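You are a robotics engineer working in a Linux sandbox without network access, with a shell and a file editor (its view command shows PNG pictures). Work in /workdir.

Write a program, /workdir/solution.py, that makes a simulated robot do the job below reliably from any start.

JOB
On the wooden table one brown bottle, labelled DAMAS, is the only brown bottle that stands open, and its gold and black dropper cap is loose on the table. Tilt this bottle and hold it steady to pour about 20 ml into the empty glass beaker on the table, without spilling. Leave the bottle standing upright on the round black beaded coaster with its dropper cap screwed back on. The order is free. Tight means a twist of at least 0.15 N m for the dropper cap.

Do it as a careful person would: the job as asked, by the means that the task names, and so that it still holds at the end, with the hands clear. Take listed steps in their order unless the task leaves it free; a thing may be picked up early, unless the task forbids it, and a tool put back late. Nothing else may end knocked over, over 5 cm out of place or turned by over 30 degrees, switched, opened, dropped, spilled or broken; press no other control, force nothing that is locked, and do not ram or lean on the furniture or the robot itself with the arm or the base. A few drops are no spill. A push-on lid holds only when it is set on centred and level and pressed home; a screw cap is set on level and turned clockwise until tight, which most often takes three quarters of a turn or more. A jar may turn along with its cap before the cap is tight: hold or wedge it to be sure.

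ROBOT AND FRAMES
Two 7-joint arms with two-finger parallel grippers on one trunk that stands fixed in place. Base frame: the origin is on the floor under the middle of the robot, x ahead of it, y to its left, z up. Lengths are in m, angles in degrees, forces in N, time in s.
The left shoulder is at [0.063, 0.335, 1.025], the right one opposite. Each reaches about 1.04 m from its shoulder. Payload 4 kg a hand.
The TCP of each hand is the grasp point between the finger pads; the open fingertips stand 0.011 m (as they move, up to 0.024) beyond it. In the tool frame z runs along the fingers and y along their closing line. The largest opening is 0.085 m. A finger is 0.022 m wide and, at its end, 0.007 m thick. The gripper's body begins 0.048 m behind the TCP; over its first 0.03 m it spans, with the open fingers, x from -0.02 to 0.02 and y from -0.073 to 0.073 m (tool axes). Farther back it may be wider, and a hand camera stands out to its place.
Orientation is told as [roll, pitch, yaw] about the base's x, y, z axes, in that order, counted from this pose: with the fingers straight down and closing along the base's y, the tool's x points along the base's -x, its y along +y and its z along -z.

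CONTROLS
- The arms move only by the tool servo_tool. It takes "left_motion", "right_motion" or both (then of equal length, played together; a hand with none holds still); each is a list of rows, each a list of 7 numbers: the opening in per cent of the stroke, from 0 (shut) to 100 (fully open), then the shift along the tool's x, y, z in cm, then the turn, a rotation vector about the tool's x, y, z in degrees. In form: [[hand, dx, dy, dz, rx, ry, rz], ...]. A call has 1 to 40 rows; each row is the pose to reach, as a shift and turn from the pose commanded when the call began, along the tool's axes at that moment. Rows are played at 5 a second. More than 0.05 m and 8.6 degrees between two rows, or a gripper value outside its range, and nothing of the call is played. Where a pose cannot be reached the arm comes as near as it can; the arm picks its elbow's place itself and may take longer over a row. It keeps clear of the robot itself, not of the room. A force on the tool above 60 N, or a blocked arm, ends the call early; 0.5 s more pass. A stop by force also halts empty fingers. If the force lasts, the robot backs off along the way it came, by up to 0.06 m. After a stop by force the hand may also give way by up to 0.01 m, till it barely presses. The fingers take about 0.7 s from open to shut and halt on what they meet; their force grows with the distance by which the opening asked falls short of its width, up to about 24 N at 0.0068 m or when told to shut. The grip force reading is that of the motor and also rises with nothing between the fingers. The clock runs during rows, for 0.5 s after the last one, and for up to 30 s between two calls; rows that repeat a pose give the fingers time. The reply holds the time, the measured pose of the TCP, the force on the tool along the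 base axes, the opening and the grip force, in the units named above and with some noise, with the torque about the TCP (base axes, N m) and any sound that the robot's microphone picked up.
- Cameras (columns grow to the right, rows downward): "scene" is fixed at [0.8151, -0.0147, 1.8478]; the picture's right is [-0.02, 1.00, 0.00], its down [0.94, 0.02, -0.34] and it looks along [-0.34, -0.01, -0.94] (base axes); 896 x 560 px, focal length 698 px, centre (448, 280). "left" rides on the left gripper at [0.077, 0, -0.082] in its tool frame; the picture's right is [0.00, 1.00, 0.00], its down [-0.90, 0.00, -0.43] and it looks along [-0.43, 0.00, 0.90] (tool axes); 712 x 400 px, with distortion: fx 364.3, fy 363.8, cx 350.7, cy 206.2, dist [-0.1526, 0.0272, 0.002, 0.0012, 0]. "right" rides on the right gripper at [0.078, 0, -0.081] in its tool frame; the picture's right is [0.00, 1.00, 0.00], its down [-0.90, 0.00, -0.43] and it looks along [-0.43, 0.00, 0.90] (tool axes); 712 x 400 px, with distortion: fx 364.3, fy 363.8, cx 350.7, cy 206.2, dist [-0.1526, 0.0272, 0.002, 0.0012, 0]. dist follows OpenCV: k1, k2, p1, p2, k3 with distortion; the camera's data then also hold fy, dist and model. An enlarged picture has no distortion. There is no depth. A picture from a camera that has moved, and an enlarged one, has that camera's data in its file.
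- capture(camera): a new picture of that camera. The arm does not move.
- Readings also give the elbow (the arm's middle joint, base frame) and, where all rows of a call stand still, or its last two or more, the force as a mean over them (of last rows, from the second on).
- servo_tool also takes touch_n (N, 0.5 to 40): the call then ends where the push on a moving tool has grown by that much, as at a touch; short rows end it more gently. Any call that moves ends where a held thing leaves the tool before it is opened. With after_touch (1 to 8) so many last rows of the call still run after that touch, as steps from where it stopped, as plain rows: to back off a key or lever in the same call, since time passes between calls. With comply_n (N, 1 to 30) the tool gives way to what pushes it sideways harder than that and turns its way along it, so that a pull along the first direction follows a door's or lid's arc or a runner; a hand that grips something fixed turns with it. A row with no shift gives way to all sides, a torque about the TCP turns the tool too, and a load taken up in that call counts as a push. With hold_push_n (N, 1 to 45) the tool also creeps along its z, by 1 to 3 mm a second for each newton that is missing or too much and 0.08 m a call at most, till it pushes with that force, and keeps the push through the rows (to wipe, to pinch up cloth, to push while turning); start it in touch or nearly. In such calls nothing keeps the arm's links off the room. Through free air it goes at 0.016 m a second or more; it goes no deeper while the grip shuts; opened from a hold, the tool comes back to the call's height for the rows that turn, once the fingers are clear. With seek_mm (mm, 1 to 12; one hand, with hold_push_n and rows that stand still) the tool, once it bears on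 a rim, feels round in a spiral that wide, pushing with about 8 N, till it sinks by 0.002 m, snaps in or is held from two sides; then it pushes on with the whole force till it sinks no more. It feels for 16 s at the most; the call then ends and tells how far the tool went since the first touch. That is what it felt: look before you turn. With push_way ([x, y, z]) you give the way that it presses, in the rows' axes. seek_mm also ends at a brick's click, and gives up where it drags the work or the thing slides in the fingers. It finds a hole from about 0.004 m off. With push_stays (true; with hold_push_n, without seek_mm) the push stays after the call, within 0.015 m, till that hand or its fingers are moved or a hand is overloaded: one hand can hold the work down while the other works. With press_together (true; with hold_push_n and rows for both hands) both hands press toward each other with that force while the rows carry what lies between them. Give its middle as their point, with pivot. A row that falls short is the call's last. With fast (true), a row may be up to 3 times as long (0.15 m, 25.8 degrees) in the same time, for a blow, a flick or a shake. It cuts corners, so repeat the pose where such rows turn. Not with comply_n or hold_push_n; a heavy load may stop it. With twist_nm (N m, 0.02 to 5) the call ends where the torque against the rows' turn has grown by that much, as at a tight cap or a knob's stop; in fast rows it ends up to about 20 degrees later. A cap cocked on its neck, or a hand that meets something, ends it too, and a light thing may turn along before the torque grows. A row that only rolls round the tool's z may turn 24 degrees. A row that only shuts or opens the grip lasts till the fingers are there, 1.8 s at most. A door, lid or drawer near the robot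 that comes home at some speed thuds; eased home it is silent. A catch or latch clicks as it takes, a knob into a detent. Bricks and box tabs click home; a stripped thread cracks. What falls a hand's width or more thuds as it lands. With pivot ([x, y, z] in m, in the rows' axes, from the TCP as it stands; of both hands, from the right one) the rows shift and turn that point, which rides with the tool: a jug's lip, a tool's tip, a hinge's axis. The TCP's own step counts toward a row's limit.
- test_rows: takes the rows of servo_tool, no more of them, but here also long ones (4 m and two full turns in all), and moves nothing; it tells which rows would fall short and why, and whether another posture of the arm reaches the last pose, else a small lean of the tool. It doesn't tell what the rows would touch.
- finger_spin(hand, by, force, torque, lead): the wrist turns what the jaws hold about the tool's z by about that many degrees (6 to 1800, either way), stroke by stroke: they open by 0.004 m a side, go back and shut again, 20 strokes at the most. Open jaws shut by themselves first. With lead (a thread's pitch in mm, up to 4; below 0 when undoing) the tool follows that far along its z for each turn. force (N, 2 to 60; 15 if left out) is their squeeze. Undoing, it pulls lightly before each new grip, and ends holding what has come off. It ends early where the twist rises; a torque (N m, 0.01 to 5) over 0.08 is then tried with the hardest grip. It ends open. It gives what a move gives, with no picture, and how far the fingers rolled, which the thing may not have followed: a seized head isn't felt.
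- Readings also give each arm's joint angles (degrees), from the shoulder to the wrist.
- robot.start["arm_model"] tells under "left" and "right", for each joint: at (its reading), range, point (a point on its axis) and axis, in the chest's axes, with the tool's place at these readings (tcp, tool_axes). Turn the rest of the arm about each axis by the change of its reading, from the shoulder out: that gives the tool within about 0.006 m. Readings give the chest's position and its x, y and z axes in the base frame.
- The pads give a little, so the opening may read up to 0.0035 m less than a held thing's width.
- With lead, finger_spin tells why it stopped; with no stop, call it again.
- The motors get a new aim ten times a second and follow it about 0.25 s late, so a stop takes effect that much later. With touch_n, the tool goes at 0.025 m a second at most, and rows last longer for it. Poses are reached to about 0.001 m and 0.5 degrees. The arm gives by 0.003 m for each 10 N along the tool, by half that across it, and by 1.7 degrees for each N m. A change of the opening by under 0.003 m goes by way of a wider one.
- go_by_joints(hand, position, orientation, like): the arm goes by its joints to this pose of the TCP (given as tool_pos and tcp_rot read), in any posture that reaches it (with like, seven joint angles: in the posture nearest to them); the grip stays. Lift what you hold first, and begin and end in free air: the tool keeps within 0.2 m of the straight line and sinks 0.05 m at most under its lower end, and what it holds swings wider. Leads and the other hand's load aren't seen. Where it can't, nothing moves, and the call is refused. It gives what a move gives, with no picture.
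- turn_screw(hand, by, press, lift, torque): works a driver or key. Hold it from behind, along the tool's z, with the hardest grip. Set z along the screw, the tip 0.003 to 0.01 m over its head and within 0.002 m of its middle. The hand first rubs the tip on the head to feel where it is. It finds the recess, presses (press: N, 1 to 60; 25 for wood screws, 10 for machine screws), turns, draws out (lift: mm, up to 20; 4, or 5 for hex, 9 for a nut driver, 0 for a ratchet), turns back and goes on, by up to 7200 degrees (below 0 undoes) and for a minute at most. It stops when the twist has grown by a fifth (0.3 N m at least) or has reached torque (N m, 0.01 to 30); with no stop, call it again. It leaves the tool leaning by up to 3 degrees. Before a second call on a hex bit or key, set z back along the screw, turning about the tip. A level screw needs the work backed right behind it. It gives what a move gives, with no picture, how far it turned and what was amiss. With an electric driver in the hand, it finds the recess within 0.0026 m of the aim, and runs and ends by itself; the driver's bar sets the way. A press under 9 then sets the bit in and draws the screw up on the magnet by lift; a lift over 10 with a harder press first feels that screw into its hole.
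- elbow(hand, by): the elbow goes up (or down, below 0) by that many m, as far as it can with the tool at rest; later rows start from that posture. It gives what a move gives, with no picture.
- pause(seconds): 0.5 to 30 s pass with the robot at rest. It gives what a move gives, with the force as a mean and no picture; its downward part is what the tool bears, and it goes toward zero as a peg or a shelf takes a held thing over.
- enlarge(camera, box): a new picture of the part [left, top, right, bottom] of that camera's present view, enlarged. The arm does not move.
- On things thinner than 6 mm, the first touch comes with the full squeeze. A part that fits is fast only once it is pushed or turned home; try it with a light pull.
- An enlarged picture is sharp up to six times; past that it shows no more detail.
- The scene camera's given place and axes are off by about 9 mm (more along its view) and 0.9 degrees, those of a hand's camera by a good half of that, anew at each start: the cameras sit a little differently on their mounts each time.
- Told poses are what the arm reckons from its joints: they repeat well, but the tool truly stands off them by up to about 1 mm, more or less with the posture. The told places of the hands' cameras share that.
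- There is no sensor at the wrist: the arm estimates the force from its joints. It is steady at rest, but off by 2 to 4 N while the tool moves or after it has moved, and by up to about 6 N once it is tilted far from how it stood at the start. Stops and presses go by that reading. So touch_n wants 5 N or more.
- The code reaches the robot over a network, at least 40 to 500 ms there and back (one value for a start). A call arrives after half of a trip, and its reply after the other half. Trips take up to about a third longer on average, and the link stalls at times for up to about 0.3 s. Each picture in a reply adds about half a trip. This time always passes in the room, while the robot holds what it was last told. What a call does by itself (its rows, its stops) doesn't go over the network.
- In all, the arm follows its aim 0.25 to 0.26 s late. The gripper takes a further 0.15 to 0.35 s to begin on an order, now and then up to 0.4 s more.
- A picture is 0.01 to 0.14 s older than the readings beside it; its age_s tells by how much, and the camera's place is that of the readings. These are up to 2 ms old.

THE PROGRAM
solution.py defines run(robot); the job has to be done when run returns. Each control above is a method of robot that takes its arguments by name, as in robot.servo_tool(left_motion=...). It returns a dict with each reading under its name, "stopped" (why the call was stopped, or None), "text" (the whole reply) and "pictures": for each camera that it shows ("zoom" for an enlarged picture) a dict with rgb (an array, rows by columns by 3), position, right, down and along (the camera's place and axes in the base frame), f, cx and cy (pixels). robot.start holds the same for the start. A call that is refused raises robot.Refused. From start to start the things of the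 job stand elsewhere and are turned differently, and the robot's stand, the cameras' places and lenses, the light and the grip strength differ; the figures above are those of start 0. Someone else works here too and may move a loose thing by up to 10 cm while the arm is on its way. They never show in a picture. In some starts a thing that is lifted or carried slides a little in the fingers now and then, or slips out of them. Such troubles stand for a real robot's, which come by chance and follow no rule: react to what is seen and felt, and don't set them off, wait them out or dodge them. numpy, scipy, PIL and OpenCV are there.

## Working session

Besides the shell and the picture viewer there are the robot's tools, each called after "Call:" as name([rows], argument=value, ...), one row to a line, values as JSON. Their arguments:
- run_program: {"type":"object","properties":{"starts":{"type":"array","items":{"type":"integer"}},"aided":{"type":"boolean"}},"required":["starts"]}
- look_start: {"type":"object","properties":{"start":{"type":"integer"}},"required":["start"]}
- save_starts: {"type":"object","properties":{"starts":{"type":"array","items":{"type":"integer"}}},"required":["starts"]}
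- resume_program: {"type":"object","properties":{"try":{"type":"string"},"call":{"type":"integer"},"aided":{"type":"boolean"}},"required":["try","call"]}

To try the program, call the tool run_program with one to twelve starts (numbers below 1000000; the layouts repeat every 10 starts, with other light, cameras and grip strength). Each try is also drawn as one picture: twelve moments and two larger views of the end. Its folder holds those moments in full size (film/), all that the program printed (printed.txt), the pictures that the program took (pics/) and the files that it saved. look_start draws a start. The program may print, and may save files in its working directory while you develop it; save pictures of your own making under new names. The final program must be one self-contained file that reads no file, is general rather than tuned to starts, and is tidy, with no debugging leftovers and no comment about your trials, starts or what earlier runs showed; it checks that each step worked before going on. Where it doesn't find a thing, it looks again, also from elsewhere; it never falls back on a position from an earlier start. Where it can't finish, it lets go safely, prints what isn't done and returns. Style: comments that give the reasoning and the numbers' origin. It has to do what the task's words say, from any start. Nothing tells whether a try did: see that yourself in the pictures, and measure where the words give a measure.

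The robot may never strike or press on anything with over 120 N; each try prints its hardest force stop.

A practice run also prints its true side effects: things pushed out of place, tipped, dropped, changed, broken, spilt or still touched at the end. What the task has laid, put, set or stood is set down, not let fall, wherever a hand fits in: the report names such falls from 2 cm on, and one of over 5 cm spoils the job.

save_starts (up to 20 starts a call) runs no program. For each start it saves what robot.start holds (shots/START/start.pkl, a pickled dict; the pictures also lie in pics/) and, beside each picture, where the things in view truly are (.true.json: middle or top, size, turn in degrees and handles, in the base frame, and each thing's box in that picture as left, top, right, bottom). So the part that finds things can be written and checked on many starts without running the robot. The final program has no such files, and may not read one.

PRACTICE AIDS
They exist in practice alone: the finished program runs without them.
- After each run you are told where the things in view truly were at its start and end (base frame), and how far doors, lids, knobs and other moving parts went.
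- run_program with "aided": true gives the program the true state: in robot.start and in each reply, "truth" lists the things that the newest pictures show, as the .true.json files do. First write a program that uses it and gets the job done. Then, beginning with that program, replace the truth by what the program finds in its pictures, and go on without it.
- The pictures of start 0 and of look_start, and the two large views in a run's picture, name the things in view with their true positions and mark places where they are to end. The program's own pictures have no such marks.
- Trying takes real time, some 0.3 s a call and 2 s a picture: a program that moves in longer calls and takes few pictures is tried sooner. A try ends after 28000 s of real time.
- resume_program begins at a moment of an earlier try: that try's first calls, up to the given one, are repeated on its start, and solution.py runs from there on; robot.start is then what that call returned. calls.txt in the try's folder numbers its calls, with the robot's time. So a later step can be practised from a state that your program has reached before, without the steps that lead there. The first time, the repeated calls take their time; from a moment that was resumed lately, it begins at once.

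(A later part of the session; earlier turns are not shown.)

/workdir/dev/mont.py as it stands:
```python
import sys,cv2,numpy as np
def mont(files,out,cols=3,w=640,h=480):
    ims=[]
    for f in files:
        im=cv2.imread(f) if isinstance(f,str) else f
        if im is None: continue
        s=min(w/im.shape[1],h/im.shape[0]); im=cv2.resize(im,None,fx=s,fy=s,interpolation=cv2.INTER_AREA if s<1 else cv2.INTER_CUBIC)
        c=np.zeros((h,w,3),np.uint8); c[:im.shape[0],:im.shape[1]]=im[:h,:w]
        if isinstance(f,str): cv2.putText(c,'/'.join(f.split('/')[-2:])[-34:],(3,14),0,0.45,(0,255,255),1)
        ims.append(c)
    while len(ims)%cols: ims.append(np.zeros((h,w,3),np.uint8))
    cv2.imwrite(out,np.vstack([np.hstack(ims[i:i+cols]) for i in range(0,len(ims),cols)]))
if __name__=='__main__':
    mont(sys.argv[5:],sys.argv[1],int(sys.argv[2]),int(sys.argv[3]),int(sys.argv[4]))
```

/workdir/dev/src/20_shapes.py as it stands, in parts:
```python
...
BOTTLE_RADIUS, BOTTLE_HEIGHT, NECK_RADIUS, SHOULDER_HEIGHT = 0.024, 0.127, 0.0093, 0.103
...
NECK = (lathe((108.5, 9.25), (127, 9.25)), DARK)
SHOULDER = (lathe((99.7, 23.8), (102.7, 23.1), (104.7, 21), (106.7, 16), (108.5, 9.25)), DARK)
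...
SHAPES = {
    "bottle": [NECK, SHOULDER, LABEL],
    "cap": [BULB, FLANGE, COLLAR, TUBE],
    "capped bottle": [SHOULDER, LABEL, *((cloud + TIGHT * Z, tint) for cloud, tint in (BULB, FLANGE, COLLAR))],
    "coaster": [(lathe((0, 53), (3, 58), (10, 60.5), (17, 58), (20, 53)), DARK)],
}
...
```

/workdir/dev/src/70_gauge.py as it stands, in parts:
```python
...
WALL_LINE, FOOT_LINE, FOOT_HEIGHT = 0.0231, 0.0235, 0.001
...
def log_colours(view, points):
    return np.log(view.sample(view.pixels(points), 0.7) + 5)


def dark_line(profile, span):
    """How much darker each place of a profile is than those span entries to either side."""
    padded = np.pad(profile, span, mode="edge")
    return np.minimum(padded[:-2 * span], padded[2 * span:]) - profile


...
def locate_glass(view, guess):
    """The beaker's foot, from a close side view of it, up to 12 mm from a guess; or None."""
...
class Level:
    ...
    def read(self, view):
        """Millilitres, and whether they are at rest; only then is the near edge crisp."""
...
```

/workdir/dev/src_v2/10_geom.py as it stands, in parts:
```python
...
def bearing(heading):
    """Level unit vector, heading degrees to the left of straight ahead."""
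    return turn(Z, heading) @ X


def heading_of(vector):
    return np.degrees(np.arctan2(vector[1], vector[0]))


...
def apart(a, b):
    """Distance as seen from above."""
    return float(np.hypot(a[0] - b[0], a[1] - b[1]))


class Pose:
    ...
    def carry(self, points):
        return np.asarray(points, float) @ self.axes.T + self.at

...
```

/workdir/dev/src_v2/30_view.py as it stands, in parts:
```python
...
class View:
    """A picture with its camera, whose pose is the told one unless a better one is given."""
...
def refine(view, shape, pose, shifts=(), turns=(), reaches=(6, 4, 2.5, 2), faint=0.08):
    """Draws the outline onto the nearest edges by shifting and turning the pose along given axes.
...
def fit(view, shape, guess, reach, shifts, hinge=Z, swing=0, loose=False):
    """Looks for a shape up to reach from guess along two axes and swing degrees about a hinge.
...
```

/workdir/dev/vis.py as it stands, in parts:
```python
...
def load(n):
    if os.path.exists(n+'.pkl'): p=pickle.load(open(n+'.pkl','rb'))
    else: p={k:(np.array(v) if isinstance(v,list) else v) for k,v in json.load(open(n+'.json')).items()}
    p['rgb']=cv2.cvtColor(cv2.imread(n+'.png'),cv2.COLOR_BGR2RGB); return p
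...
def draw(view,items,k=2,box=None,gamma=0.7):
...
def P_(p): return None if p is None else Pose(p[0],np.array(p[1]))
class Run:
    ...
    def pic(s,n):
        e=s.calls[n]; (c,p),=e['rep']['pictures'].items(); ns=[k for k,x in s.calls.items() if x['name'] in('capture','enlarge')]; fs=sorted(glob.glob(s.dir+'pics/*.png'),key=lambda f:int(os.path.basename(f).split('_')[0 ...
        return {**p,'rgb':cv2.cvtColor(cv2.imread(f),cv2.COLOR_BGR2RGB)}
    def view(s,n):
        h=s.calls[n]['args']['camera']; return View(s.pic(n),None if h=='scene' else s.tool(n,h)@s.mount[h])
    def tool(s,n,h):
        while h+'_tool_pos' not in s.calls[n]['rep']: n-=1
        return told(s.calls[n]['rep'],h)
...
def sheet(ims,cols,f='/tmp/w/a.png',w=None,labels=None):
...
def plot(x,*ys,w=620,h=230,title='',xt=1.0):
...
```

View /tmp/w/a.png

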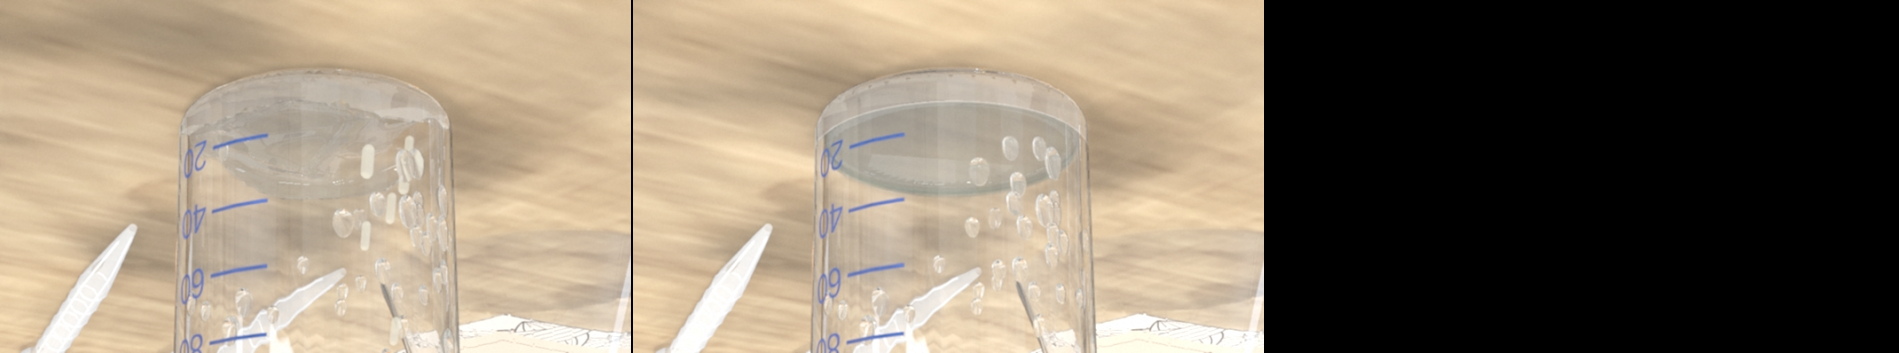

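```bash
cd /workdir; cat > /tmp/w/p5.py <<'EOF'
exec(open('/workdir/dev/vis.py').read())
import re
def tube2(view,bottle):
    bottle, _ = refine(view, [NECK, SHOULDER], bottle, (X, Y, Z))
    mouth = bottle.carry(BOTTLE_HEIGHT * Z)
    ahead = bearing(heading_of(mouth - view.camera.at))
    side, across = np.cross(Z, ahead), np.arange(-0.006, 0.006, 0.0001)
    points = mouth + np.outer(across, side) + np.linspace(-0.003, 0.003, 13)[:, None, None] * ahead
    tone = np.median(log_colours(view, points).mean(-1), axis=0)
    raw=tone
    tone = np.minimum(tone, np.percentile(tone, 70))
    offsets = across[np.abs(across) < 0.004]
    bands = np.abs(across - offsets[:, None]) < 0.0033
    match = (bands - bands.mean(axis=1, keepdims=True)) @ tone / (bands.std(axis=1)*len(tone))
    b=bands[match.argmax()]
    return offsets[match.argmax()]*side, np.median(tone[b])-np.median(tone[~b]), match.max()/tone.std(), raw
pl=[]
for d in sorted(glob.glob('runs/01[34]_*')):
    try: R=Run(d[5:])
    except Exception as e: continue
    txt=open(R.dir+'printed.txt').read()
    for m in re.finditer(r'\[(\d+) \d+s\] tube_offset (\[.*?\]) (\[.*?\])',txt):
        n=int(m[1]); h=R.calls[n]['args']['camera']; st=[e for e in R.events if e['n']<=n and 'after' in e][-1]['after']
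        b=R.tool(n,'right')@P_(st['hands']['right']['load']) if h=='right' else P_(st['things']['bottle'])
        o,c,r,t=tube2(R.view(n),b); print(d[5:],n,h,'old',m[2],'new',(o*1000).round(1),'c %.2f r %.2f'%(c,r),m[3])
    ev=[e for e in R.events if e['name']=='@check_load' and e['hand']=='right' and e['thing']=='bottle'][-1]
    n=ev['n']; o,c,r,t=tube2(R.view(n),R.tool(n,'right')@P_(ev['after']['hands']['right']['load'])); print('        NONE',n,(o*1000).round(1),'c %.2f r %.2f'%(c,r))
EOF
python3 /tmp/w/p5.py
```

```text
        NONE 146 [ 2.6 -3.  -0. ] c 0.29 r 0.67
        NONE 138 [ 2. -2. -0.] c 0.82 r 0.86
        NONE 103 [ 2.8 -2.1 -0. ] c 0.48 r 0.38
        NONE 146 [ 2.4 -2.1 -0. ] c 0.54 r 0.81
        NONE 24 [ 2.7  2.8 -0. ] c 0.11 r 0.86
        NONE 164 [ 2.7 -3.  -0. ] c 0.86 r 0.84
        NONE 146 [ 2.4 -2.7 -0. ] c 0.31 r 0.68
        NONE 146 [ 2.6 -2.8 -0. ] c 0.22 r 0.70
014_start20 122 right old [-1.3  0.9  0. ] new [-1.4  1.   0. ] c 0.89 r 0.93 [-1.  2. 54.]
014_start20 123 left old [ 0.5  0.8 -0. ] new [ 0.4  0.7 -0. ] c 1.09 r 0.92 [-1.  2. 54.]
014_start20 125 right old [-0.5  0.3  0. ] new [-0.5  0.3  0. ] c 0.96 r 0.91 [-1.  1. 53.]
014_start20 126 left old [-0. -0.  0.] new [ 0.  0. -0.] c 1.01 r 0.91 [-1.  1. 53.]
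        NONE 115 [ 2.9 -2.  -0. ] c 0.49 r 0.57
014_start21 133 right old [-1.8  1.3  0. ] new [-1.8  1.3  0. ] c 0.88 r 0.92 [-2.  1. 53.]
014_start21 134 left old [-0. -0.  0.] new [ 0.  0. -0.] c 0.98 r 0.90 [-2.  1. 53.]
014_start21 136 right old [ 0.1 -0.1 -0. ] new [-0.  0.  0.] c 1.31 r 0.91 [-1.  0. 53.]
014_start21 137 left old [-0.3 -0.4  0. ] new [-0.2 -0.3  0. ] c 0.90 r 0.90 [-1.  0. 53.]
        NONE 126 [ 2.  -1.4 -0. ] c 0.61 r 0.69
014_start22 139 right old [-1.2  0.8  0. ] new [-1.3  0.8  0. ] c 0.84 r 0.84 [-1.  0. 52.]
014_start22 140 left old [-0.2 -0.3  0. ] new [-0.3 -0.4  0. ] c 0.87 r 0.87 [-1.  0. 52.]
014_start22 142 right old [ 0. -0. -0.] new [-0.1  0.1  0. ] c 1.00 r 0.81 [ 0.  0. 52.]
014_start22 143 left old [-0.1 -0.1  0. ] new [-0.2 -0.3  0. ] c 0.81 r 0.85 [ 0.  0. 52.]
        NONE 132 [ 1.9 -1.3 -0. ] c 0.33 r 0.65
014_start24 190 right old [ 0. -0. -0.] new [-3.1  2.3  0. ] c 1.01 r 0.94 [-2.  2. 56.]
014_start24 191 left old [ 0.4  0.5 -0. ] new [ 0.3  0.4 -0. ] c 1.02 r 0.95 [-2.  2. 56.]
014_start24 237 right old [-2.4  1.8  0. ] new [-2.7  2.   0. ] c 0.93 r 0.94 [-2.  1. 51.]
014_start24 238 left old [-0.1 -0.1  0. ] new [-0.2 -0.3  0. ] c 0.95 r 0.92 [-2.  1. 51.]
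014_start24 240 right old [-0.5  0.4  0. ] new [-0.4  0.3  0. ] c 1.18 r 0.93 [ 0.  0. 51.]
014_start24 241 left old [-0.1 -0.1  0. ] new [-0.2 -0.2  0. ] c 0.83 r 0.89 [ 0.  0. 51.]
        NONE 230 [ 2.6 -1.9 -0. ] c 0.56 r 0.57
014_start25 127 right old [-0.8  0.6  0. ] new [-0.7  0.5  0. ] c 0.98 r 0.94 [-1.  1. 53.]
014_start25 128 left old [-0.1 -0.2  0. ] new [-0.1 -0.1  0. ] c 0.80 r 0.88 [-1.  1. 54.]
014_start25 130 right old [-0.1  0.1  0. ] new [-0.1  0.1  0. ] c 0.97 r 0.94 [ 0.  1. 53.]
014_start25 131 left old [ 0.2  0.3 -0. ] new [ 0.2  0.3 -0. ] c 0.82 r 0.87 [ 0.  1. 54.]
        NONE 120 [ 1.5 -1.  -0. ] c 0.32 r 0.40
        NONE 50 [-1.1  3.7  0. ] c 0.24 r 0.22
014_start27 139 right old [-0.6  0.4  0. ] new [-0.5  0.4  0. ] c 1.07 r 0.92 [ 0.  1. 52.]
014_start27 140 left old [-0.1 -0.2  0. ] new [-0.1 -0.2  0. ] c 1.00 r 0.90 [ 0.  1. 53.]
014_start27 142 right old [-0.6  0.4  0. ] new [-0.5  0.4  0. ] c 1.07 r 0.92 [ 0.  1. 53.]
014_start27 143 left old [-0.1 -0.2  0. ] new [-0.1 -0.2  0. ] c 1.00 r 0.91 [ 0.  1. 53.]
014_start27 145 right old [ 0.1 -0.1 -0. ] new [ 0.2 -0.1 -0. ] c 1.31 r 0.92 [ 1.  1. 53.]
014_start27 146 left old [ 0.2  0.3 -0. ] new [ 0.2  0.3 -0. ] c 0.90 r 0.92 [ 1.  1. 53.]
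        NONE 132 [ 1.8 -1.3 -0. ] c 0.50 r 0.69
014_start28 123 right old [ 0. -0. -0.] new [-2.4  1.6  0. ] c 0.90 r 0.96 [-3.  2. 54.]
014_start28 124 left old [ 0.1  0.1 -0. ] new [ 0.1  0.1 -0. ] c 1.18 r 0.91 [-3.  2. 54.]
014_start28 134 right old [ 1.7 -1.1 -0. ] new [-2.9  1.9  0. ] c 0.92 r 0.96 [-3.  2. 53.]
014_start28 135 left old [ 0.1  0.2 -0. ] new [ 0.1  0.2 -0. ] c 1.18 r 0.91 [-3.  2. 53.]
014_start28 137 right old [ 1.3 -0.9 -0. ] new [-3.3  2.1  0. ] c 0.95 r 0.96 [-4.  2. 53.]
014_start28 138 left old [-0.1 -0.2  0. ] new [-0.2 -0.2  0. ] c 1.10 r 0.90 [-4.  2. 53.]
014_start28 140 right old [ 1.4 -0.9 -0. ] new [-3.3  2.1  0. ] c 0.99 r 0.96 [-4.  2. 53.]
014_start28 141 left old [-0.3 -0.4  0. ] new [-0.2 -0.3  0. ] c 1.01 r 0.89 [-4.  2. 53.]
014_start28 143 right old [ 1.4 -0.9 -0. ] new [-3.3  2.1  0. ] c 0.96 r 0.96 [-4.  3. 54.]
014_start28 144 left old [-0.2 -0.3  0. ] new [-0.2 -0.2  0. ] c 1.14 r 0.88 [-4.  3. 54.]
014_start28 155 right old [-1.9  1.2  0. ] new [-2.1  1.3  0. ] c 0.89 r 0.91 [-3.  2. 53.]
014_start28 156 left old [ 0.3  0.4 -0. ] new [ 0.4  0.5 -0. ] c 1.18 r 0.92 [-3.  2. 53.]
014_start28 158 right old [ 0.1 -0.1 -0. ] new [-0.1  0.1  0. ] c 0.65 r 0.78 [-1.  0. 53.]
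014_start28 159 left old [-0.1 -0.1  0. ] new [ 0.  0. -0.] c 1.18 r 0.93 [-1.  0. 53.]
        NONE 116 [ 3.2 -2.  -0. ] c 0.28 r 0.32
014_start29 126 right old [-1.3  1.   0. ] new [-1.3  1.   0. ] c 0.97 r 0.92 [-1.  1. 52.]
014_start29 127 left old [ 0.1  0.1 -0. ] new [ 0.1  0.1 -0. ] c 0.84 r 0.87 [-1.  1. 52.]
014_start29 129 right old [-0.2  0.2  0. ] new [-0.2  0.2  0. ] c 1.18 r 0.90 [ 0.  0. 53.]
014_start29 130 left old [-0.2 -0.2  0. ] new [-0.2 -0.2  0. ] c 0.85 r 0.91 [ 0.  0. 53.]
        NONE 119 [ 1.8 -1.3 -0. ] c 0.43 r 0.52
014_start31 172 right old [ 0.1 -0.1 -0. ] new [-0.  0.  0.] c 1.31 r 0.94 [ 1.  1. 52.]
014_start31 173 left old [ 0.3  0.4 -0. ] new [ 0.3  0.4 -0. ] c 0.85 r 0.88 [ 1.  1. 52.]
        NONE 165 [ 3.1 -2.2 -0. ] c 0.40 r 0.62
014_start32 141 right old [-1.4  1.   0. ] new [-1.5  1.1  0. ] c 0.87 r 0.90 [-2.  2. 54.]
014_start32 142 left old [ 0.2  0.3 -0. ] new [ 0.2  0.2 -0. ] c 1.16 r 0.87 [-2.  2. 54.]
014_start32 144 right old [ 0.2 -0.1 -0. ] new [ 0.1 -0.1 -0. ] c 0.99 r 0.89 [ 0.  0. 54.]
014_start32 145 left old [-0. -0.  0.] new [-0.1 -0.1  0. ] c 1.10 r 0.86 [ 0.  0. 54.]
        NONE 134 [ 2.7 -2.  -0. ] c 0.25 r 0.29
014_start33 129 right old [-0.4  0.3  0. ] new [-0.3  0.2  0. ] c 1.11 r 0.91 [ 0.  1. 53.]
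014_start33 130 left old [ 0.3  0.4 -0. ] new [ 0.4  0.5 -0. ] c 0.96 r 0.86 [ 0.  1. 53.]
        NONE 122 [ 2.9 -1.9 -0. ] c 0.49 r 0.63
```

```bash
cd /workdir; cat > /tmp/w/p6.py <<'EOF'
exec(open('/workdir/dev/vis.py').read())
def walls_(view,guess):
    eye = view.camera.at
    side = bearing(heading_of(guess - eye) + 90)
    across, heights = np.arange(-0.042, 0.042, 0.0001), np.arange(0.010, 0.036, 0.0005)
    tone = log_colours(view, guess + np.outer(across, side) + heights[:, None, None] * Z).mean(-1)
    slope = np.median(np.gradient(tone, axis=1), axis=0)
    line = np.maximum(dark_line(np.cumsum(slope), 7), 0)
    busy = np.convolve(np.abs(slope), np.ones(11), "same")
    walls = [np.sqrt(line * np.roll(busy, 19 * way)) - np.roll(busy, 35 * way) for way in (1, -1)]
    scales = (across - across[:, None]) / (2 * WALL_LINE)
    pairs = np.where(np.abs(scales - 1) < 0.07, walls[0][:, None] + walls[1], -1)
    first, second = np.unravel_index(pairs.argmax(), pairs.shape)
    return across,slope,walls,first,second
pl=[]
for d in sorted(glob.glob('runs/014_*')):
    R=Run(d[5:]); evs=[e for e in R.events if e['name']=='@beaker']
    if not evs: continue
    end=[e for e in R.events if e['name']=='@step' and e['step']=='park_bottle'][0]['n']
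    out=[]
    for n in range(evs[0]['n'],end+1):
        if R.calls[n]['name']!='enlarge': continue
        e=[x for x in evs if x['n']<=n][-1]; g=np.r_[e['foot'][:2],R.table]
        a,s,w,i,j=walls_(R.view(n),g)
        if n==e['n']: ref=s
        m=np.abs(np.abs(a)-0.024)<0.003
        cc=[np.corrcoef(s[m&(a*k>0)],ref[m&(a*k>0)])[0,1] for k in(-1,1)]
        f=locate_glass(R.view(n),g)
        out.append((n,w[0][i],w[1][j],1e3*apart(f,g) if f is not None else 99,*cc))
        if d.endswith('31') and n in(23,73,76,96,128): pl.append(plot(a*1e3,*w,title=str(n),xt=5))
    o=np.array(out); print(d,len(o),'wall min',o[:,1:3].min(0),'first',o[0,1:3],'off max',np.sort(o[:,3])[-3:],'cc min',o[:,4:].min(0),'best-of min',o[:,4:].max(1).min().round(2))
sheet(pl,3)
EOF
python3 /tmp/w/p6.py
```

```text
runs/014_start20 21 wall min [0.1128 0.358 ] first [0.2098 0.384 ] off max [2.3633 2.3633 2.3655] cc min [0.7844 0.474 ] best-of min 0.78
runs/014_start21 26 wall min [0.2388 0.1767] first [0.2883 0.1773] off max [1.2378 1.2378 1.2378] cc min [-0.447 -0.489] best-of min -0.45
runs/014_start22 29 wall min [0.4561 0.3194] first [0.5146 0.3463] off max [1.1893 1.7822 1.7822] cc min [0.2381 0.1378] best-of min 0.24
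runs/014_start24 21 wall min [0.2254 0.2592] first [0.3297 0.2796] off max [0.6488 0.6937 0.6937] cc min [-0.1722 -0.1081] best-of min -0.11
runs/014_start25 23 wall min [0.4007 0.0883] first [0.4414 0.0963] off max [0.5856 0.5856 1.1695] cc min [0.9596 0.8938] best-of min 0.96
runs/014_start27 29 wall min [0.3609 0.3138] first [0.4082 0.3358] off max [0.3    0.3    0.6976] cc min [-0.1379 -0.1888] best-of min -0.14
runs/014_start28 22 wall min [0.2634 0.3888] first [0.4048 0.3957] off max [0.6815 0.7375 2.3751] cc min [-0.5117 -0.4369] best-of min -0.44
runs/014_start29 23 wall min [0.3142 0.2479] first [0.3606 0.2479] off max [1.1999 1.1999 1.1999] cc min [0.9425 0.9753] best-of min 0.98
runs/014_start31 37 wall min [0.168  0.0275] first [0.2383 0.1884] off max [0.5786 0.5786 2.3001] cc min [0.8396 0.7166] best-of min 0.84
runs/014_start32 30 wall min [0.1672 0.0201] first [0.1672 0.0458] off max [0.604 0.604 0.604] cc min [0.6204 0.6988] best-of min 0.7
runs/014_start33 24 wall min [0.2114 0.1639] first [0.2601 0.2352] off max [1.8227 1.8229 2.4235] cc min [-0.2244 -0.3271] best-of min -0.22
```

View /tmp/w/a.png

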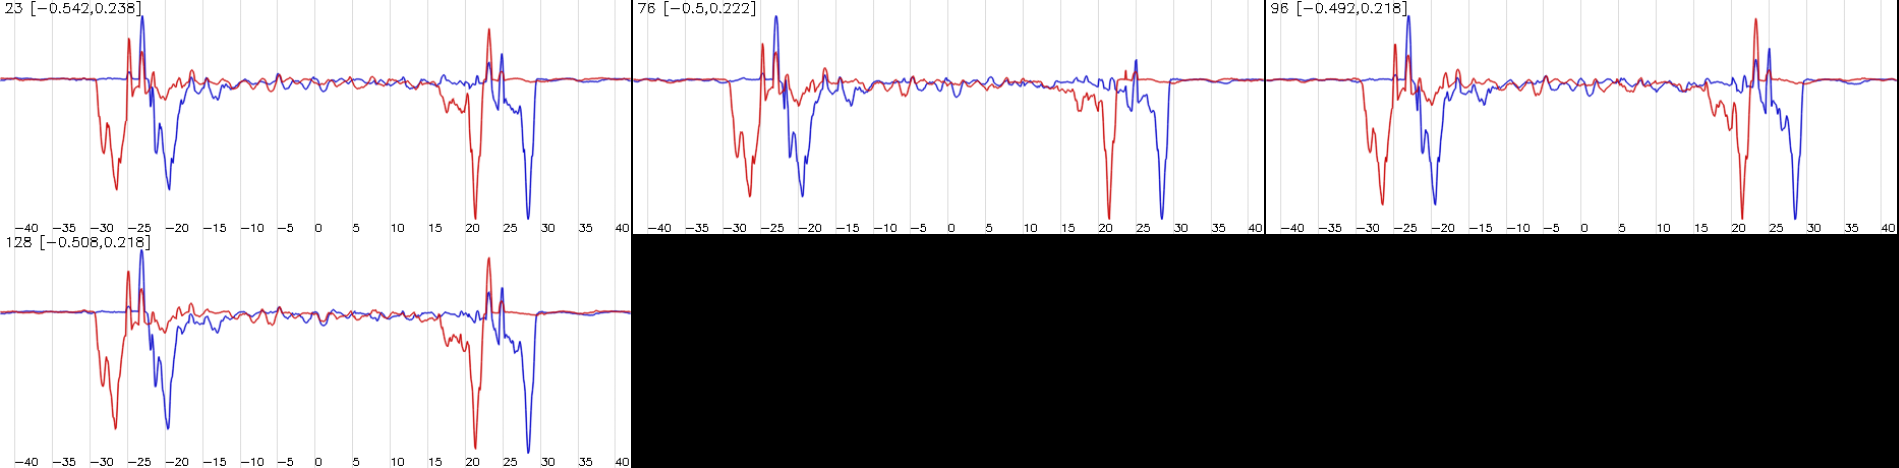

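```bash
cd /workdir; cat > /tmp/w/p7.py <<'EOF'
exec(open('/workdir/dev/vis.py').read())
exec(open('/tmp/w/p6.py').read().split('pl=[]')[0].split('\n',1)[1])
pl=[]
for d in sorted(glob.glob('runs/01[34]_*')):
    R=Run(d[5:]); evs=[e for e in R.events if e['name']=='@beaker']
    if not evs: continue
    e=evs[0]; g=np.r_[e['foot'][:2],R.table]
    a,s,w,i,j=walls_(R.view(e['n']),g); t=np.cumsum(s)
    ns=[n for n in range(e['n'],e['n']+45) if R.calls[n]['name']=='enlarge']
    cam=R.view(e['n']).camera
    a,s2,*_=walls_(View(R.pic(ns[-1]),cam),g)
    if d.endswith('014_start21'):
        for n in ns: 
            a,s3,w3,i3,j3=walls_(View(R.pic(n),cam),g); print(n,a[i3],a[j3],R.tool(n,'left').at,R.view(n).camera.at,R.pic(n)['position'])
    m=np.abs(a)>0.019; m&=np.abs(a)<0.029
    pl.append(plot(np.arange(m.sum())*0.1,t[m]-t[m][0],np.cumsum(s2)[m]-t[m][0],title=d[5:]+' %.2f %.2f'%(w[0][i],w[1][j]),xt=1,w=470,h=200))
sheet(pl,4)
EOF
python3 /tmp/w/p7.py
```

```text
23 -0.02309999999999946 0.023100000000001862 [0.7182 0.0349 1.0514] [0.6568 0.1221 1.0527] [0.6535 0.1268 1.0549]
27 -0.02299999999999946 0.023300000000001868 [0.7179 0.0347 1.0516] [0.6567 0.1221 1.0529] [0.6535 0.1267 1.0548]
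30 -0.02299999999999946 0.023300000000001868 [0.7179 0.0348 1.0516] [0.6567 0.1222 1.0529] [0.6535 0.1268 1.0548]
33 -0.02299999999999946 0.023300000000001868 [0.7179 0.0348 1.0516] [0.6567 0.1222 1.0529] [0.6535 0.1268 1.0548]
36 -0.02299999999999946 0.023300000000001868 [0.7179 0.0348 1.0516] [0.6567 0.1222 1.0529] [0.6535 0.1268 1.0548]
39 -0.02299999999999946 0.023300000000001868 [0.7179 0.0348 1.0516] [0.6567 0.1222 1.0529] [0.6535 0.1268 1.0548]
42 -0.02299999999999946 0.023300000000001868 [0.7179 0.0347 1.0516] [0.6567 0.1221 1.0529] [0.6535 0.1267 1.0548]
45 -0.02299999999999946 0.02340000000000187 [0.7179 0.0348 1.0516] [0.6567 0.1222 1.0529] [0.6535 0.1268 1.0548]
48 -0.02299999999999946 0.023300000000001868 [0.7179 0.0347 1.0516] [0.6567 0.1221 1.0529] [0.6535 0.1267 1.0548]
51 -0.02299999999999946 0.023300000000001868 [0.7179 0.0348 1.0516] [0.6567 0.1222 1.0529] [0.6535 0.1268 1.0548]
53 -0.02299999999999946 0.023300000000001868 [0.7179 0.0348 1.0516] [0.6567 0.1222 1.0529] [0.6535 0.1268 1.0548]
55 -0.02299999999999946 0.023300000000001868 [0.7179 0.0348 1.0516] [0.6567 0.1222 1.0529] [0.6535 0.1268 1.0548]
57 -0.02299999999999946 0.023300000000001868 [0.7179 0.0348 1.0516] [0.6567 0.1222 1.0529] [0.6535 0.1268 1.0548]
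59 -0.02299999999999946 0.023300000000001868 [0.7179 0.0348 1.0516] [0.6567 0.1222 1.0529] [0.6535 0.1268 1.0548]
61 -0.02299999999999946 0.023300000000001868 [0.7179 0.0348 1.0516] [0.6567 0.1222 1.0529] [0.6535 0.1268 1.0548]
65 -0.02299999999999946 0.023300000000001868 [0.7179 0.0347 1.0516] [0.6567 0.1221 1.0529] [0.6535 0.1267 1.0549]
67 -0.02299999999999946 0.023300000000001868 [0.7179 0.0347 1.0516] [0.6567 0.1221 1.0529] [0.6535 0.1267 1.0548]
```

View /tmp/w/a.png

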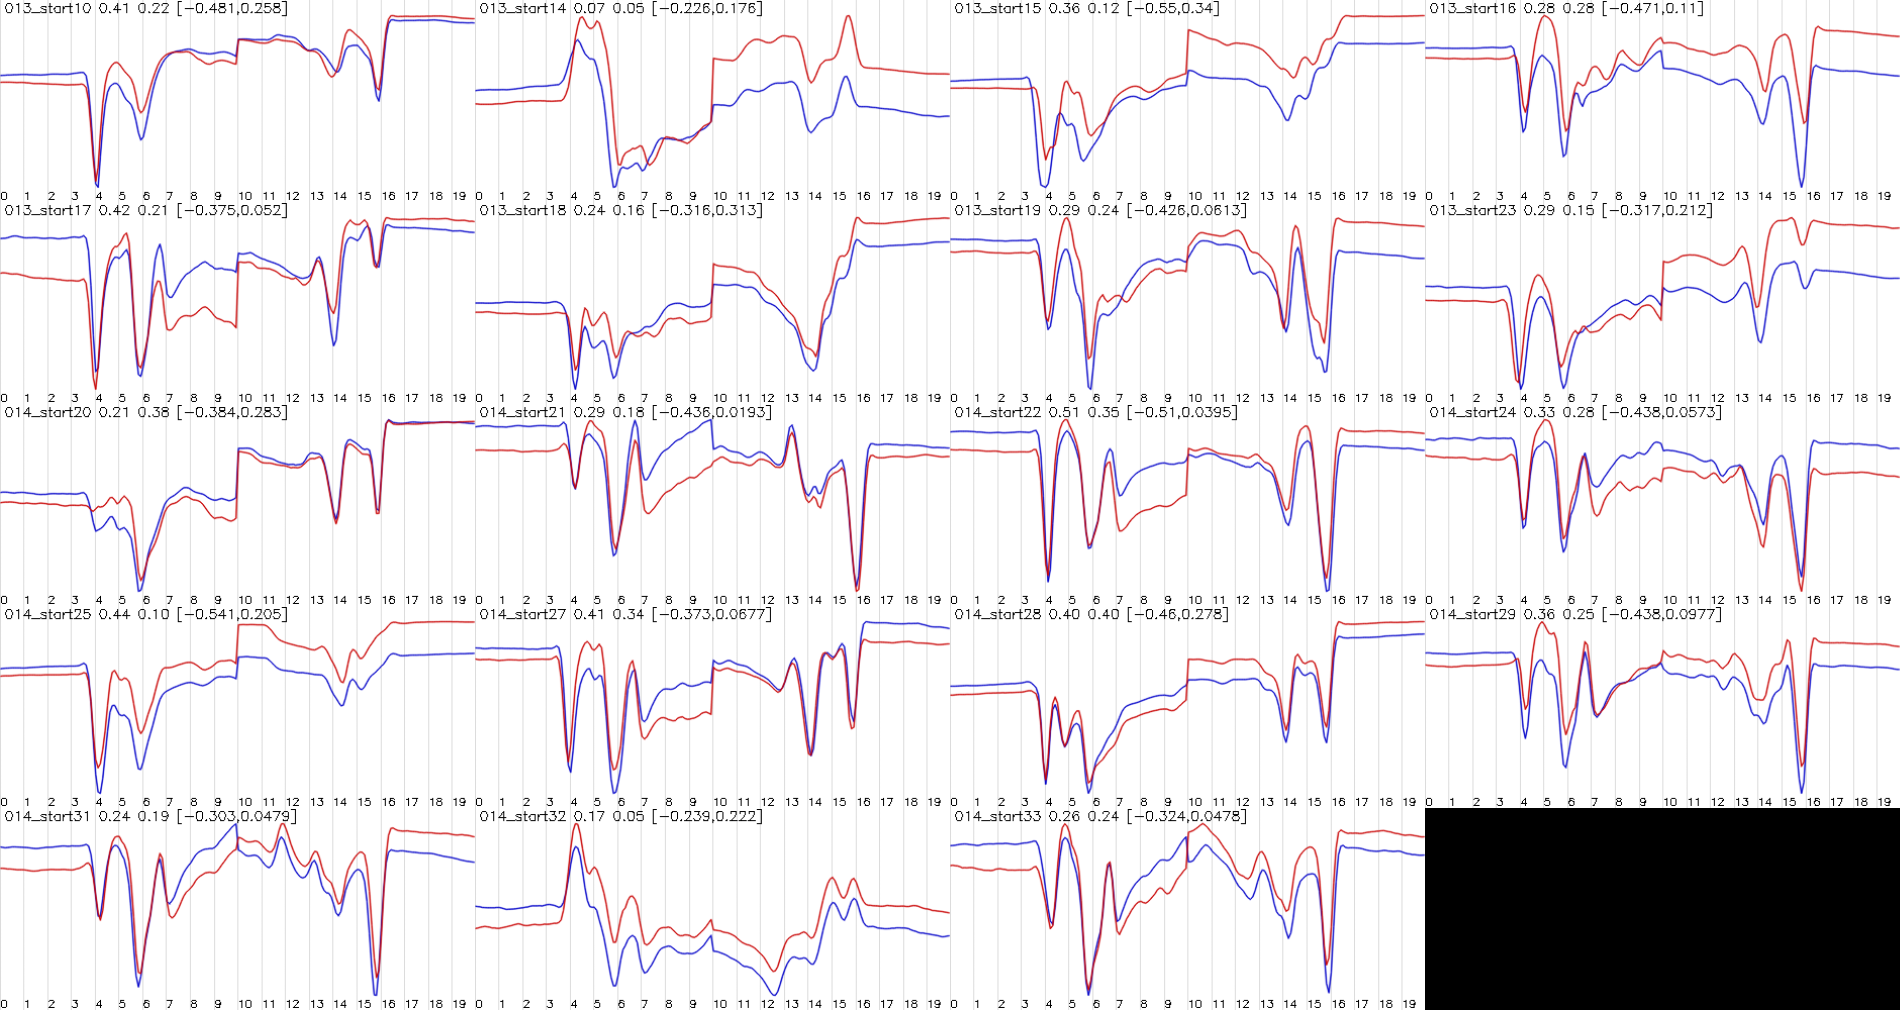

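```bash
cd /workdir; cat > /tmp/w/p8.py <<'EOF'
exec(open('/workdir/dev/vis.py').read())
S=[]
across, heights = np.arange(-0.042, 0.042, 0.0001), np.arange(0.010, 0.036, 0.0005)
for d in sorted(glob.glob('runs/01[234]_*')):
    R=Run(d[5:]); evs=[e for e in R.events if e['name']=='@beaker']
    if not evs: continue
    st=[e for e in R.events if e['name']=='@step' and e['step']=='park_bottle']; end=st[0]['n'] if st else max(R.calls)
    for k,e in enumerate(evs):
        g=np.r_[e['foot'][:2],R.table]; cam=R.view(e['n']).camera
        for n in range(e['n'],(evs[k+1]['n']-3 if k+1<len(evs) else end+1)):
            if R.calls[n]['name']!='enlarge' or R.calls[n]['args']['camera']!='left': continue
            v=View(R.pic(n),cam); side = bearing(heading_of(g - cam.at) + 90)
            tone = log_colours(v, g + np.outer(across, side) + heights[:, None, None] * Z).mean(-1)
            S.append((d[5:],n,np.median(np.gradient(tone, axis=1), axis=0)))
pickle.dump(S,open('/tmp/w/slopes.pkl','wb')); print(len(S))
EOF
python3 /tmp/w/p8.py
cat > /tmp/w/p9.py <<'EOF'
exec(open('/workdir/dev/vis.py').read())
S=pickle.load(open('/tmp/w/slopes.pkl','rb'))
across=np.arange(-0.042, 0.042, 0.0001)
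def ev(f,name):
    T=[];F=[];P=[]
    for d,n,slope in S:
        w=f(slope)
        for k,sg in enumerate((-1,1)):
            near=np.abs(across-sg*0.0231)<0.0008; far=np.abs(across-sg*0.0231)>0.0025
            T.append((w[k][near].max(),d,n)); F.append((w[k][far].max(),d,n)); P.append(abs(across[np.where(~far,w[k],-9).argmax()]-sg*0.0231))
    T.sort(); F.sort(reverse=True); P=np.array(P)*1e3
    print(name,'true',[(round(a,3),b,c) for a,b,c in T[:2]],np.percentile([t[0] for t in T],[1,5,50]).round(3),'\n    false',[(round(a,3),b,c) for a,b,c in F[:2]],np.percentile([t[0] for t in F],[99,95,50]).round(3),'pos',np.percentile(P,[50,95,99,100]).round(2))
def mk(a,b,c=0):
    def f(slope):
        line = np.maximum(dark_line(np.cumsum(slope), 7), 0)
        busy = np.convolve(np.abs(slope), np.ones(11), "same")
        wide = np.convolve(np.abs(slope), np.ones(31), "same")
        return [np.sqrt((line+c) * np.roll(busy, 19 * way)) + a*np.roll(busy, 19 * way) - b*np.roll(busy, 35 * way) for way in (1, -1)]
    return f
ev(mk(0,1),'old')
for a,b,c in((0.3,1,0),(0.3,2,0),(0.3,4,0),(0,2,0.05),(0,4,0.05),(0,4,0.1)): ev(mk(a,b,c),f'{a},{b},{c}')
def mk2(b,c,W,off):
    def f(slope):
        line = np.maximum(dark_line(np.cumsum(slope), 7), 0)
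        busy = np.convolve(np.abs(slope), np.ones(11), "same")
        wide = np.convolve(np.abs(slope), np.ones(W), "same")
        return [np.sqrt((line+c) * np.roll(busy, 19 * way)) - b*np.roll(wide, (off+W//2) * way) for way in (1, -1)]
    return f
for a in((1,0.05,31,28),(1,0.1,31,28),(2,0.1,31,28),(1,0.1,41,27),(1.5,0.1,41,28)): ev(mk2(*a),str(a))
EOF
python3 /tmp/w/p9.py
```

```text
484
old true [(np.float64(0.009), '014_start31', 76), (np.float64(0.022), '014_start32', 36)] [0.042 0.069 0.245] 
    false [(np.float64(0.403), '014_start22', 23), (np.float64(0.398), '014_start25', 71)] [0.387 0.368 0.17 ] pos [0.  0.2 0.3 1.9]
0.3,1,0 true [(np.float64(0.061), '014_start32', 36), (np.float64(0.064), '014_start32', 67)] [0.082 0.117 0.38 ] 
    false [(np.float64(0.571), '014_start22', 23), (np.float64(0.556), '014_start22', 84)] [0.54  0.511 0.289] pos [0.1 0.2 0.3 0.4]
0.3,2,0 true [(np.float64(0.051), '014_start32', 36), (np.float64(0.058), '014_start32', 67)] [0.073 0.113 0.376] 
    false [(np.float64(0.525), '014_start28', 36), (np.float64(0.523), '014_start28', 48)] [0.503 0.464 0.211] pos [0.1 0.2 0.3 0.4]
0.3,4,0 true [(np.float64(0.03), '014_start32', 36), (np.float64(0.038), '014_start32', 74)] [0.055 0.103 0.366] 
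    false [(np.float64(0.495), '014_start28', 36), (np.float64(0.486), '014_start28', 39)] [0.471 0.397 0.089] pos [0.1 0.2 0.3 0.3]
0,2,0.05 true [(np.float64(0.067), '014_start32', 36), (np.float64(0.072), '014_start32', 74)] [0.079 0.108 0.28 ] 
    false [(np.float64(0.405), '014_start28', 36), (np.float64(0.402), '014_start28', 48)] [0.386 0.362 0.139] pos [0.1 0.2 0.3 0.5]
0,4,0.05 true [(np.float64(0.037), '014_start32', 74), (np.float64(0.049), '014_start32', 36)] [0.063 0.094 0.269] 
    false [(np.float64(0.375), '014_start28', 36), (np.float64(0.364), '014_start28', 48)] [0.352 0.301 0.049] pos [0.1 0.2 0.3 0.5]
0,4,0.1 true [(np.float64(0.067), '014_start32', 74), (np.float64(0.082), '014_start32', 36)] [0.097 0.119 0.307] 
    false [(np.float64(0.403), '014_start28', 36), (np.float64(0.392), '014_start28', 48)] [0.38  0.324 0.074] pos [0.1 0.2 0.3 0.5]
(1, 0.05, 31, 28) true [(np.float64(0.059), '014_start32', 67), (np.float64(0.061), '014_start32', 42)] [0.067 0.102 0.273] 
    false [(np.float64(0.373), '014_start28', 36), (np.float64(0.366), '014_start28', 48)] [0.344 0.313 0.112] pos [0.1 0.2 0.3 0.3]
(1, 0.1, 31, 28) true [(np.float64(0.094), '014_start32', 53), (np.float64(0.094), '014_start32', 23)] [0.099 0.126 0.31 ] 
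    false [(np.float64(0.401), '014_start28', 36), (np.float64(0.394), '014_start28', 48)] [0.372 0.333 0.143] pos [0.1 0.2 0.3 0.4]
(2, 0.1, 31, 28) true [(np.float64(0.061), '014_start32', 23), (np.float64(0.061), '014_start32', 74)] [0.071 0.104 0.293] 
    false [(np.float64(0.339), '014_start28', 36), (np.float64(0.324), '014_start28', 23)] [0.307 0.24  0.038] pos [0.1 0.2 0.3 0.4]
(1, 0.1, 41, 27) true [(np.float64(0.083), '014_start32', 23), (np.float64(0.084), '014_start32', 53)] [0.092 0.119 0.303] 
    false [(np.float64(0.358), '014_start28', 36), (np.float64(0.352), '014_start28', 48)] [0.33  0.3   0.096] pos [0.1 0.2 0.3 0.4]
(1.5, 0.1, 41, 28) true [(np.float64(0.061), '014_start32', 23), (np.float64(0.066), '014_start32', 61)] [0.074 0.105 0.293] 
    false [(np.float64(0.329), '014_start28', 36), (np.float64(0.32), '014_start28', 48)] [0.297 0.242 0.041] pos [0.1 0.2 0.3 0.4]
```

```bash
cd /workdir; cat > /tmp/w/p10.py <<'EOF'
exec(open('/tmp/w/p9.py').read().split("ev(mk(0,1)")[0])
def mk2(b,c,W,off):
    def f(slope):
        line = np.maximum(dark_line(np.cumsum(slope), 7), 0)
        busy = np.convolve(np.abs(slope), np.ones(11), "same")
        wide = np.convolve(np.abs(slope), np.ones(W), "same")
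        return [np.sqrt((line+c) * np.roll(busy, 19 * way)) - b*np.roll(wide, (off+W//2) * way) for way in (1, -1)]
    return f
scales = (across - across[:, None]) / (2 * WALL_LINE); ok=np.abs(scales - 1) < 0.07
def pair(w,ok=ok):
    p=np.where(ok,w[0][:,None]+w[1],-1); i,j=np.unravel_index(p.argmax(),p.shape); return min(w[0][i],w[1][j]),across[i],across[j]
def ev2(f,name):
    T=[];F=[];E=[]
    for d,n,s in S[::2]:
        w=f(s); m,a,b=pair(w); T.append(m); E.append(abs((b-a)/0.0462-1)*270)
        for k in (0.8,0.87,1.15,1.25): F.append(pair(w,np.abs(scales/k-1)<0.07)[0])
    print(name,'true',np.percentile(T,[0,1,5,50]).round(3),'false',np.percentile(F,[100,99,95,75,50]).round(3),'depth',np.percentile(E,[50,95,100]).round(1))
ev2(mk(0,1),'old')
for a in((0,2,0.1),(0,4,0.1),(0,3,0.1)): ev2(mk(*a),str(a))
for a in((1,0.1,31,28),(2,0.1,31,28),(1.5,0.1,31,28),(2,0.15,21,28)): ev2(mk2(*a),str(a))
EOF
python3 /tmp/w/p10.py
```

```text
old true [0.017 0.026 0.047 0.205] false [ 0.019  0.016  0.009 -0.    -0.002] depth [ 0.6  1.2 10.5]
(0, 2, 0.1) true [0.102 0.111 0.117 0.278] false [0.085 0.061 0.052 0.033 0.027] depth [0.6 1.8 2.9]
(0, 4, 0.1) true [0.082 0.094 0.105 0.268] false [0.076 0.05  0.033 0.02  0.015] depth [0.6 1.8 2.9]
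(0, 3, 0.1) true [0.092 0.103 0.111 0.271] false [0.08  0.055 0.042 0.025 0.021] depth [0.6 1.8 2.9]
(1, 0.1, 31, 28) true [0.094 0.095 0.108 0.271] false [0.051 0.037 0.029 0.023 0.016] depth [0.6 1.8 2.3]
(2, 0.1, 31, 28) true [0.061 0.065 0.078 0.258] false [ 0.033  0.022  0.017  0.009 -0.006] depth [0.6 1.8 2.3]
(1.5, 0.1, 31, 28) true [0.077 0.08  0.092 0.265] false [0.042 0.026 0.022 0.015 0.007] depth [0.6 1.8 2.3]
(2, 0.15, 21, 28) true [0.108 0.116 0.126 0.294] false [0.07  0.051 0.039 0.027 0.02 ] depth [0.6 1.8 7.6]
```

```bash
cd /workdir; cat > /tmp/w/p11.py <<'EOF'
exec(open('/workdir/dev/vis.py').read())
rng=np.random.default_rng(0)
res={}
ims=[]
for d in sorted(glob.glob('runs/01[34]_*')):
    R=Run(d[5:])
    for e in R.events:
        if e['name']=='@sight' and e['thing']=='coaster' and e['ok']:
            v=R.view(e['n']); p=P_(e['after']['things']['coaster']); sh=SHAPES['coaster']
            q,s=fit(v,sh,p,0.01,(X,Y)); out=[]
            if d[5:8]=='014' and len(ims)<8: ims.append(draw(v,[(sh,q,(0,255,0))],k=2,box=60))
            for k in range(4):
                g=p+rng.uniform(0.03,0.1)*bearing(rng.uniform(0,360))
                fits=[fit(v,sh,g,r,(X,Y)) for r in(0.01,0.035,0.12)]
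                out.append(' '.join(f'{1e3*apart(a.at,p.at):3.0f}:{b.mean():.2f}' for a,b in fits))
            print(d[5:],e['n'],s.round(2),' | '.join(out))
sheet(ims,4)
EOF
python3 /tmp/w/p11.py
```

```text
013_start10 145 [0.35]  75:0.08  38:0.18   0:0.35 |  24:0.16   0:0.36   1:0.34 |  87:0.20 106:0.16   0:0.35 |  88:0.17  51:0.18   1:0.36
013_start14 137 [0.4]  58:0.14  81:0.22   0:0.41 |  88:0.10  87:0.09   0:0.41 | 101:0.12  81:0.15   0:0.40 |  70:0.08  36:0.15   0:0.39
013_start16 145 [0.4]  92:0.10  72:0.15  24:0.14 |  48:0.17  18:0.20   0:0.41 |  19:0.17   0:0.39   0:0.40 |  76:0.13  50:0.23   0:0.41
013_start18 163 [0.36]  75:0.16  68:0.14   0:0.38 |  94:0.13 114:0.09   0:0.37 |  69:0.18  93:0.22   0:0.37 |  75:0.15  68:0.16   0:0.38
013_start19 145 [0.43]  34:0.21   0:0.40   0:0.40 |  56:0.16  29:0.22   0:0.39 |  75:0.10  75:0.28   0:0.40 |  93:0.10  57:0.14   0:0.39
013_start23 145 [0.44]  71:0.17  38:0.23   0:0.44 |  71:0.16  37:0.22   0:0.44 |  65:0.10  18:0.19 171:0.21 |  45:0.13   0:0.45 171:0.22
014_start20 143 [0.4]  32:0.27   0:0.41   0:0.40 |  79:0.14  47:0.18   0:0.40 |  94:0.13  94:0.13   0:0.41 |  61:0.13   0:0.40   0:0.40
014_start20 153 [0.39]  62:0.20  25:0.21   0:0.41 |  48:0.19  18:0.23   0:0.41 |  65:0.13  19:0.16   0:0.39 |  23:0.19   0:0.39   0:0.40
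014_start21 154 [0.38]  52:0.17  19:0.19   0:0.38 |  32:0.15  17:0.16   0:0.38 |  55:0.09  27:0.16   0:0.38 |  61:0.13  28:0.12  17:0.16
014_start21 164 [0.44]  67:0.11  33:0.16   0:0.45 |  68:0.13  18:0.29   0:0.44 |  84:0.08  65:0.17   0:0.44 |  96:0.06  58:0.11   0:0.45
014_start22 160 [0.31]  76:0.16  48:0.14   0:0.32 |  59:0.19  87:0.23   0:0.31 |  51:0.16  57:0.24   0:0.32 |  76:0.19 103:0.16   0:0.32
014_start22 170 [0.35]  21:0.14   0:0.37   0:0.37 |  84:0.11  58:0.14   0:0.36 |  17:0.22   0:0.36   0:0.37 |  86:0.11  70:0.12   0:0.36
014_start25 148 [0.4]  33:0.17   0:0.39   0:0.40 |  87:0.18  70:0.24   0:0.40 |  64:0.13  39:0.22   0:0.40 |  76:0.11  88:0.17   0:0.39
014_start25 158 [0.49]  59:0.09   0:0.46   0:0.49 |  53:0.16  18:0.20   0:0.50 |  28:0.18   0:0.49   0:0.49 |  77:0.14  70:0.15   0:0.49
014_start27 163 [0.45]  75:0.09  51:0.14   0:0.45 |  73:0.15  77:0.21   0:0.45 |  92:0.09  80:0.10   0:0.47 |  88:0.09  80:0.11   0:0.46
014_start27 173 [0.5]  57:0.07   7:0.22   0:0.50 |  91:0.08  85:0.18   0:0.47 |  57:0.13   0:0.51   0:0.50 |  85:0.10  85:0.10   0:0.50
014_start28 176 [0.4]  35:0.23   0:0.37   0:0.39 |  58:0.25  58:0.25   0:0.39 |  76:0.17  64:0.25   0:0.40 |  45:0.13   0:0.41   0:0.39
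014_start28 186 [0.49]  82:0.13  75:0.20   0:0.52 |  80:0.10  79:0.17   0:0.48 |  64:0.19  75:0.20   0:0.50 |  85:0.12  85:0.12   0:0.50
014_start29 147 [0.43]  58:0.17  58:0.17   0:0.43 |  42:0.24   0:0.45   0:0.43 |  78:0.19  43:0.17   0:0.44 |  33:0.24   0:0.43   0:0.43
014_start29 157 [0.42]  20:0.16   0:0.42   0:0.40 |  56:0.19  15:0.26   0:0.41 |  81:0.09  58:0.11   0:0.40 |  84:0.15  67:0.13   0:0.39
014_start31 190 [0.34]  65:0.12  40:0.23   0:0.34 |  54:0.08  42:0.12   0:0.34 |  95:0.07  68:0.13   0:0.34 |  45:0.19   0:0.35   0:0.34
014_start31 200 [0.42]  83:0.09  82:0.08   0:0.43 |  65:0.07  16:0.21   0:0.44 |  51:0.09   5:0.17   0:0.43 |  97:0.07  77:0.12   0:0.43
014_start32 162 [0.38]  71:0.20  52:0.15   0:0.39 |  86:0.19 105:0.29   0:0.37 |  85:0.15  55:0.15   0:0.38 |  44:0.20   0:0.39   0:0.38
014_start32 172 [0.39]  82:0.08  51:0.12   0:0.41 |  60:0.13  16:0.23   0:0.43 |  84:0.11  26:0.18   0:0.40 |  28:0.10   0:0.41   0:0.41
014_start33 147 [0.37]  62:0.08  52:0.13   0:0.41 | 104:0.10  79:0.16   0:0.37 |  39:0.23   0:0.36   0:0.35 |  99:0.10  69:0.18   0:0.35
014_start33 157 [0.42]  54:0.13   6:0.17   0:0.44 |  85:0.12  54:0.13   0:0.42 |  82:0.12  51:0.15   0:0.43 |  88:0.13  88:0.13   0:0.43
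```

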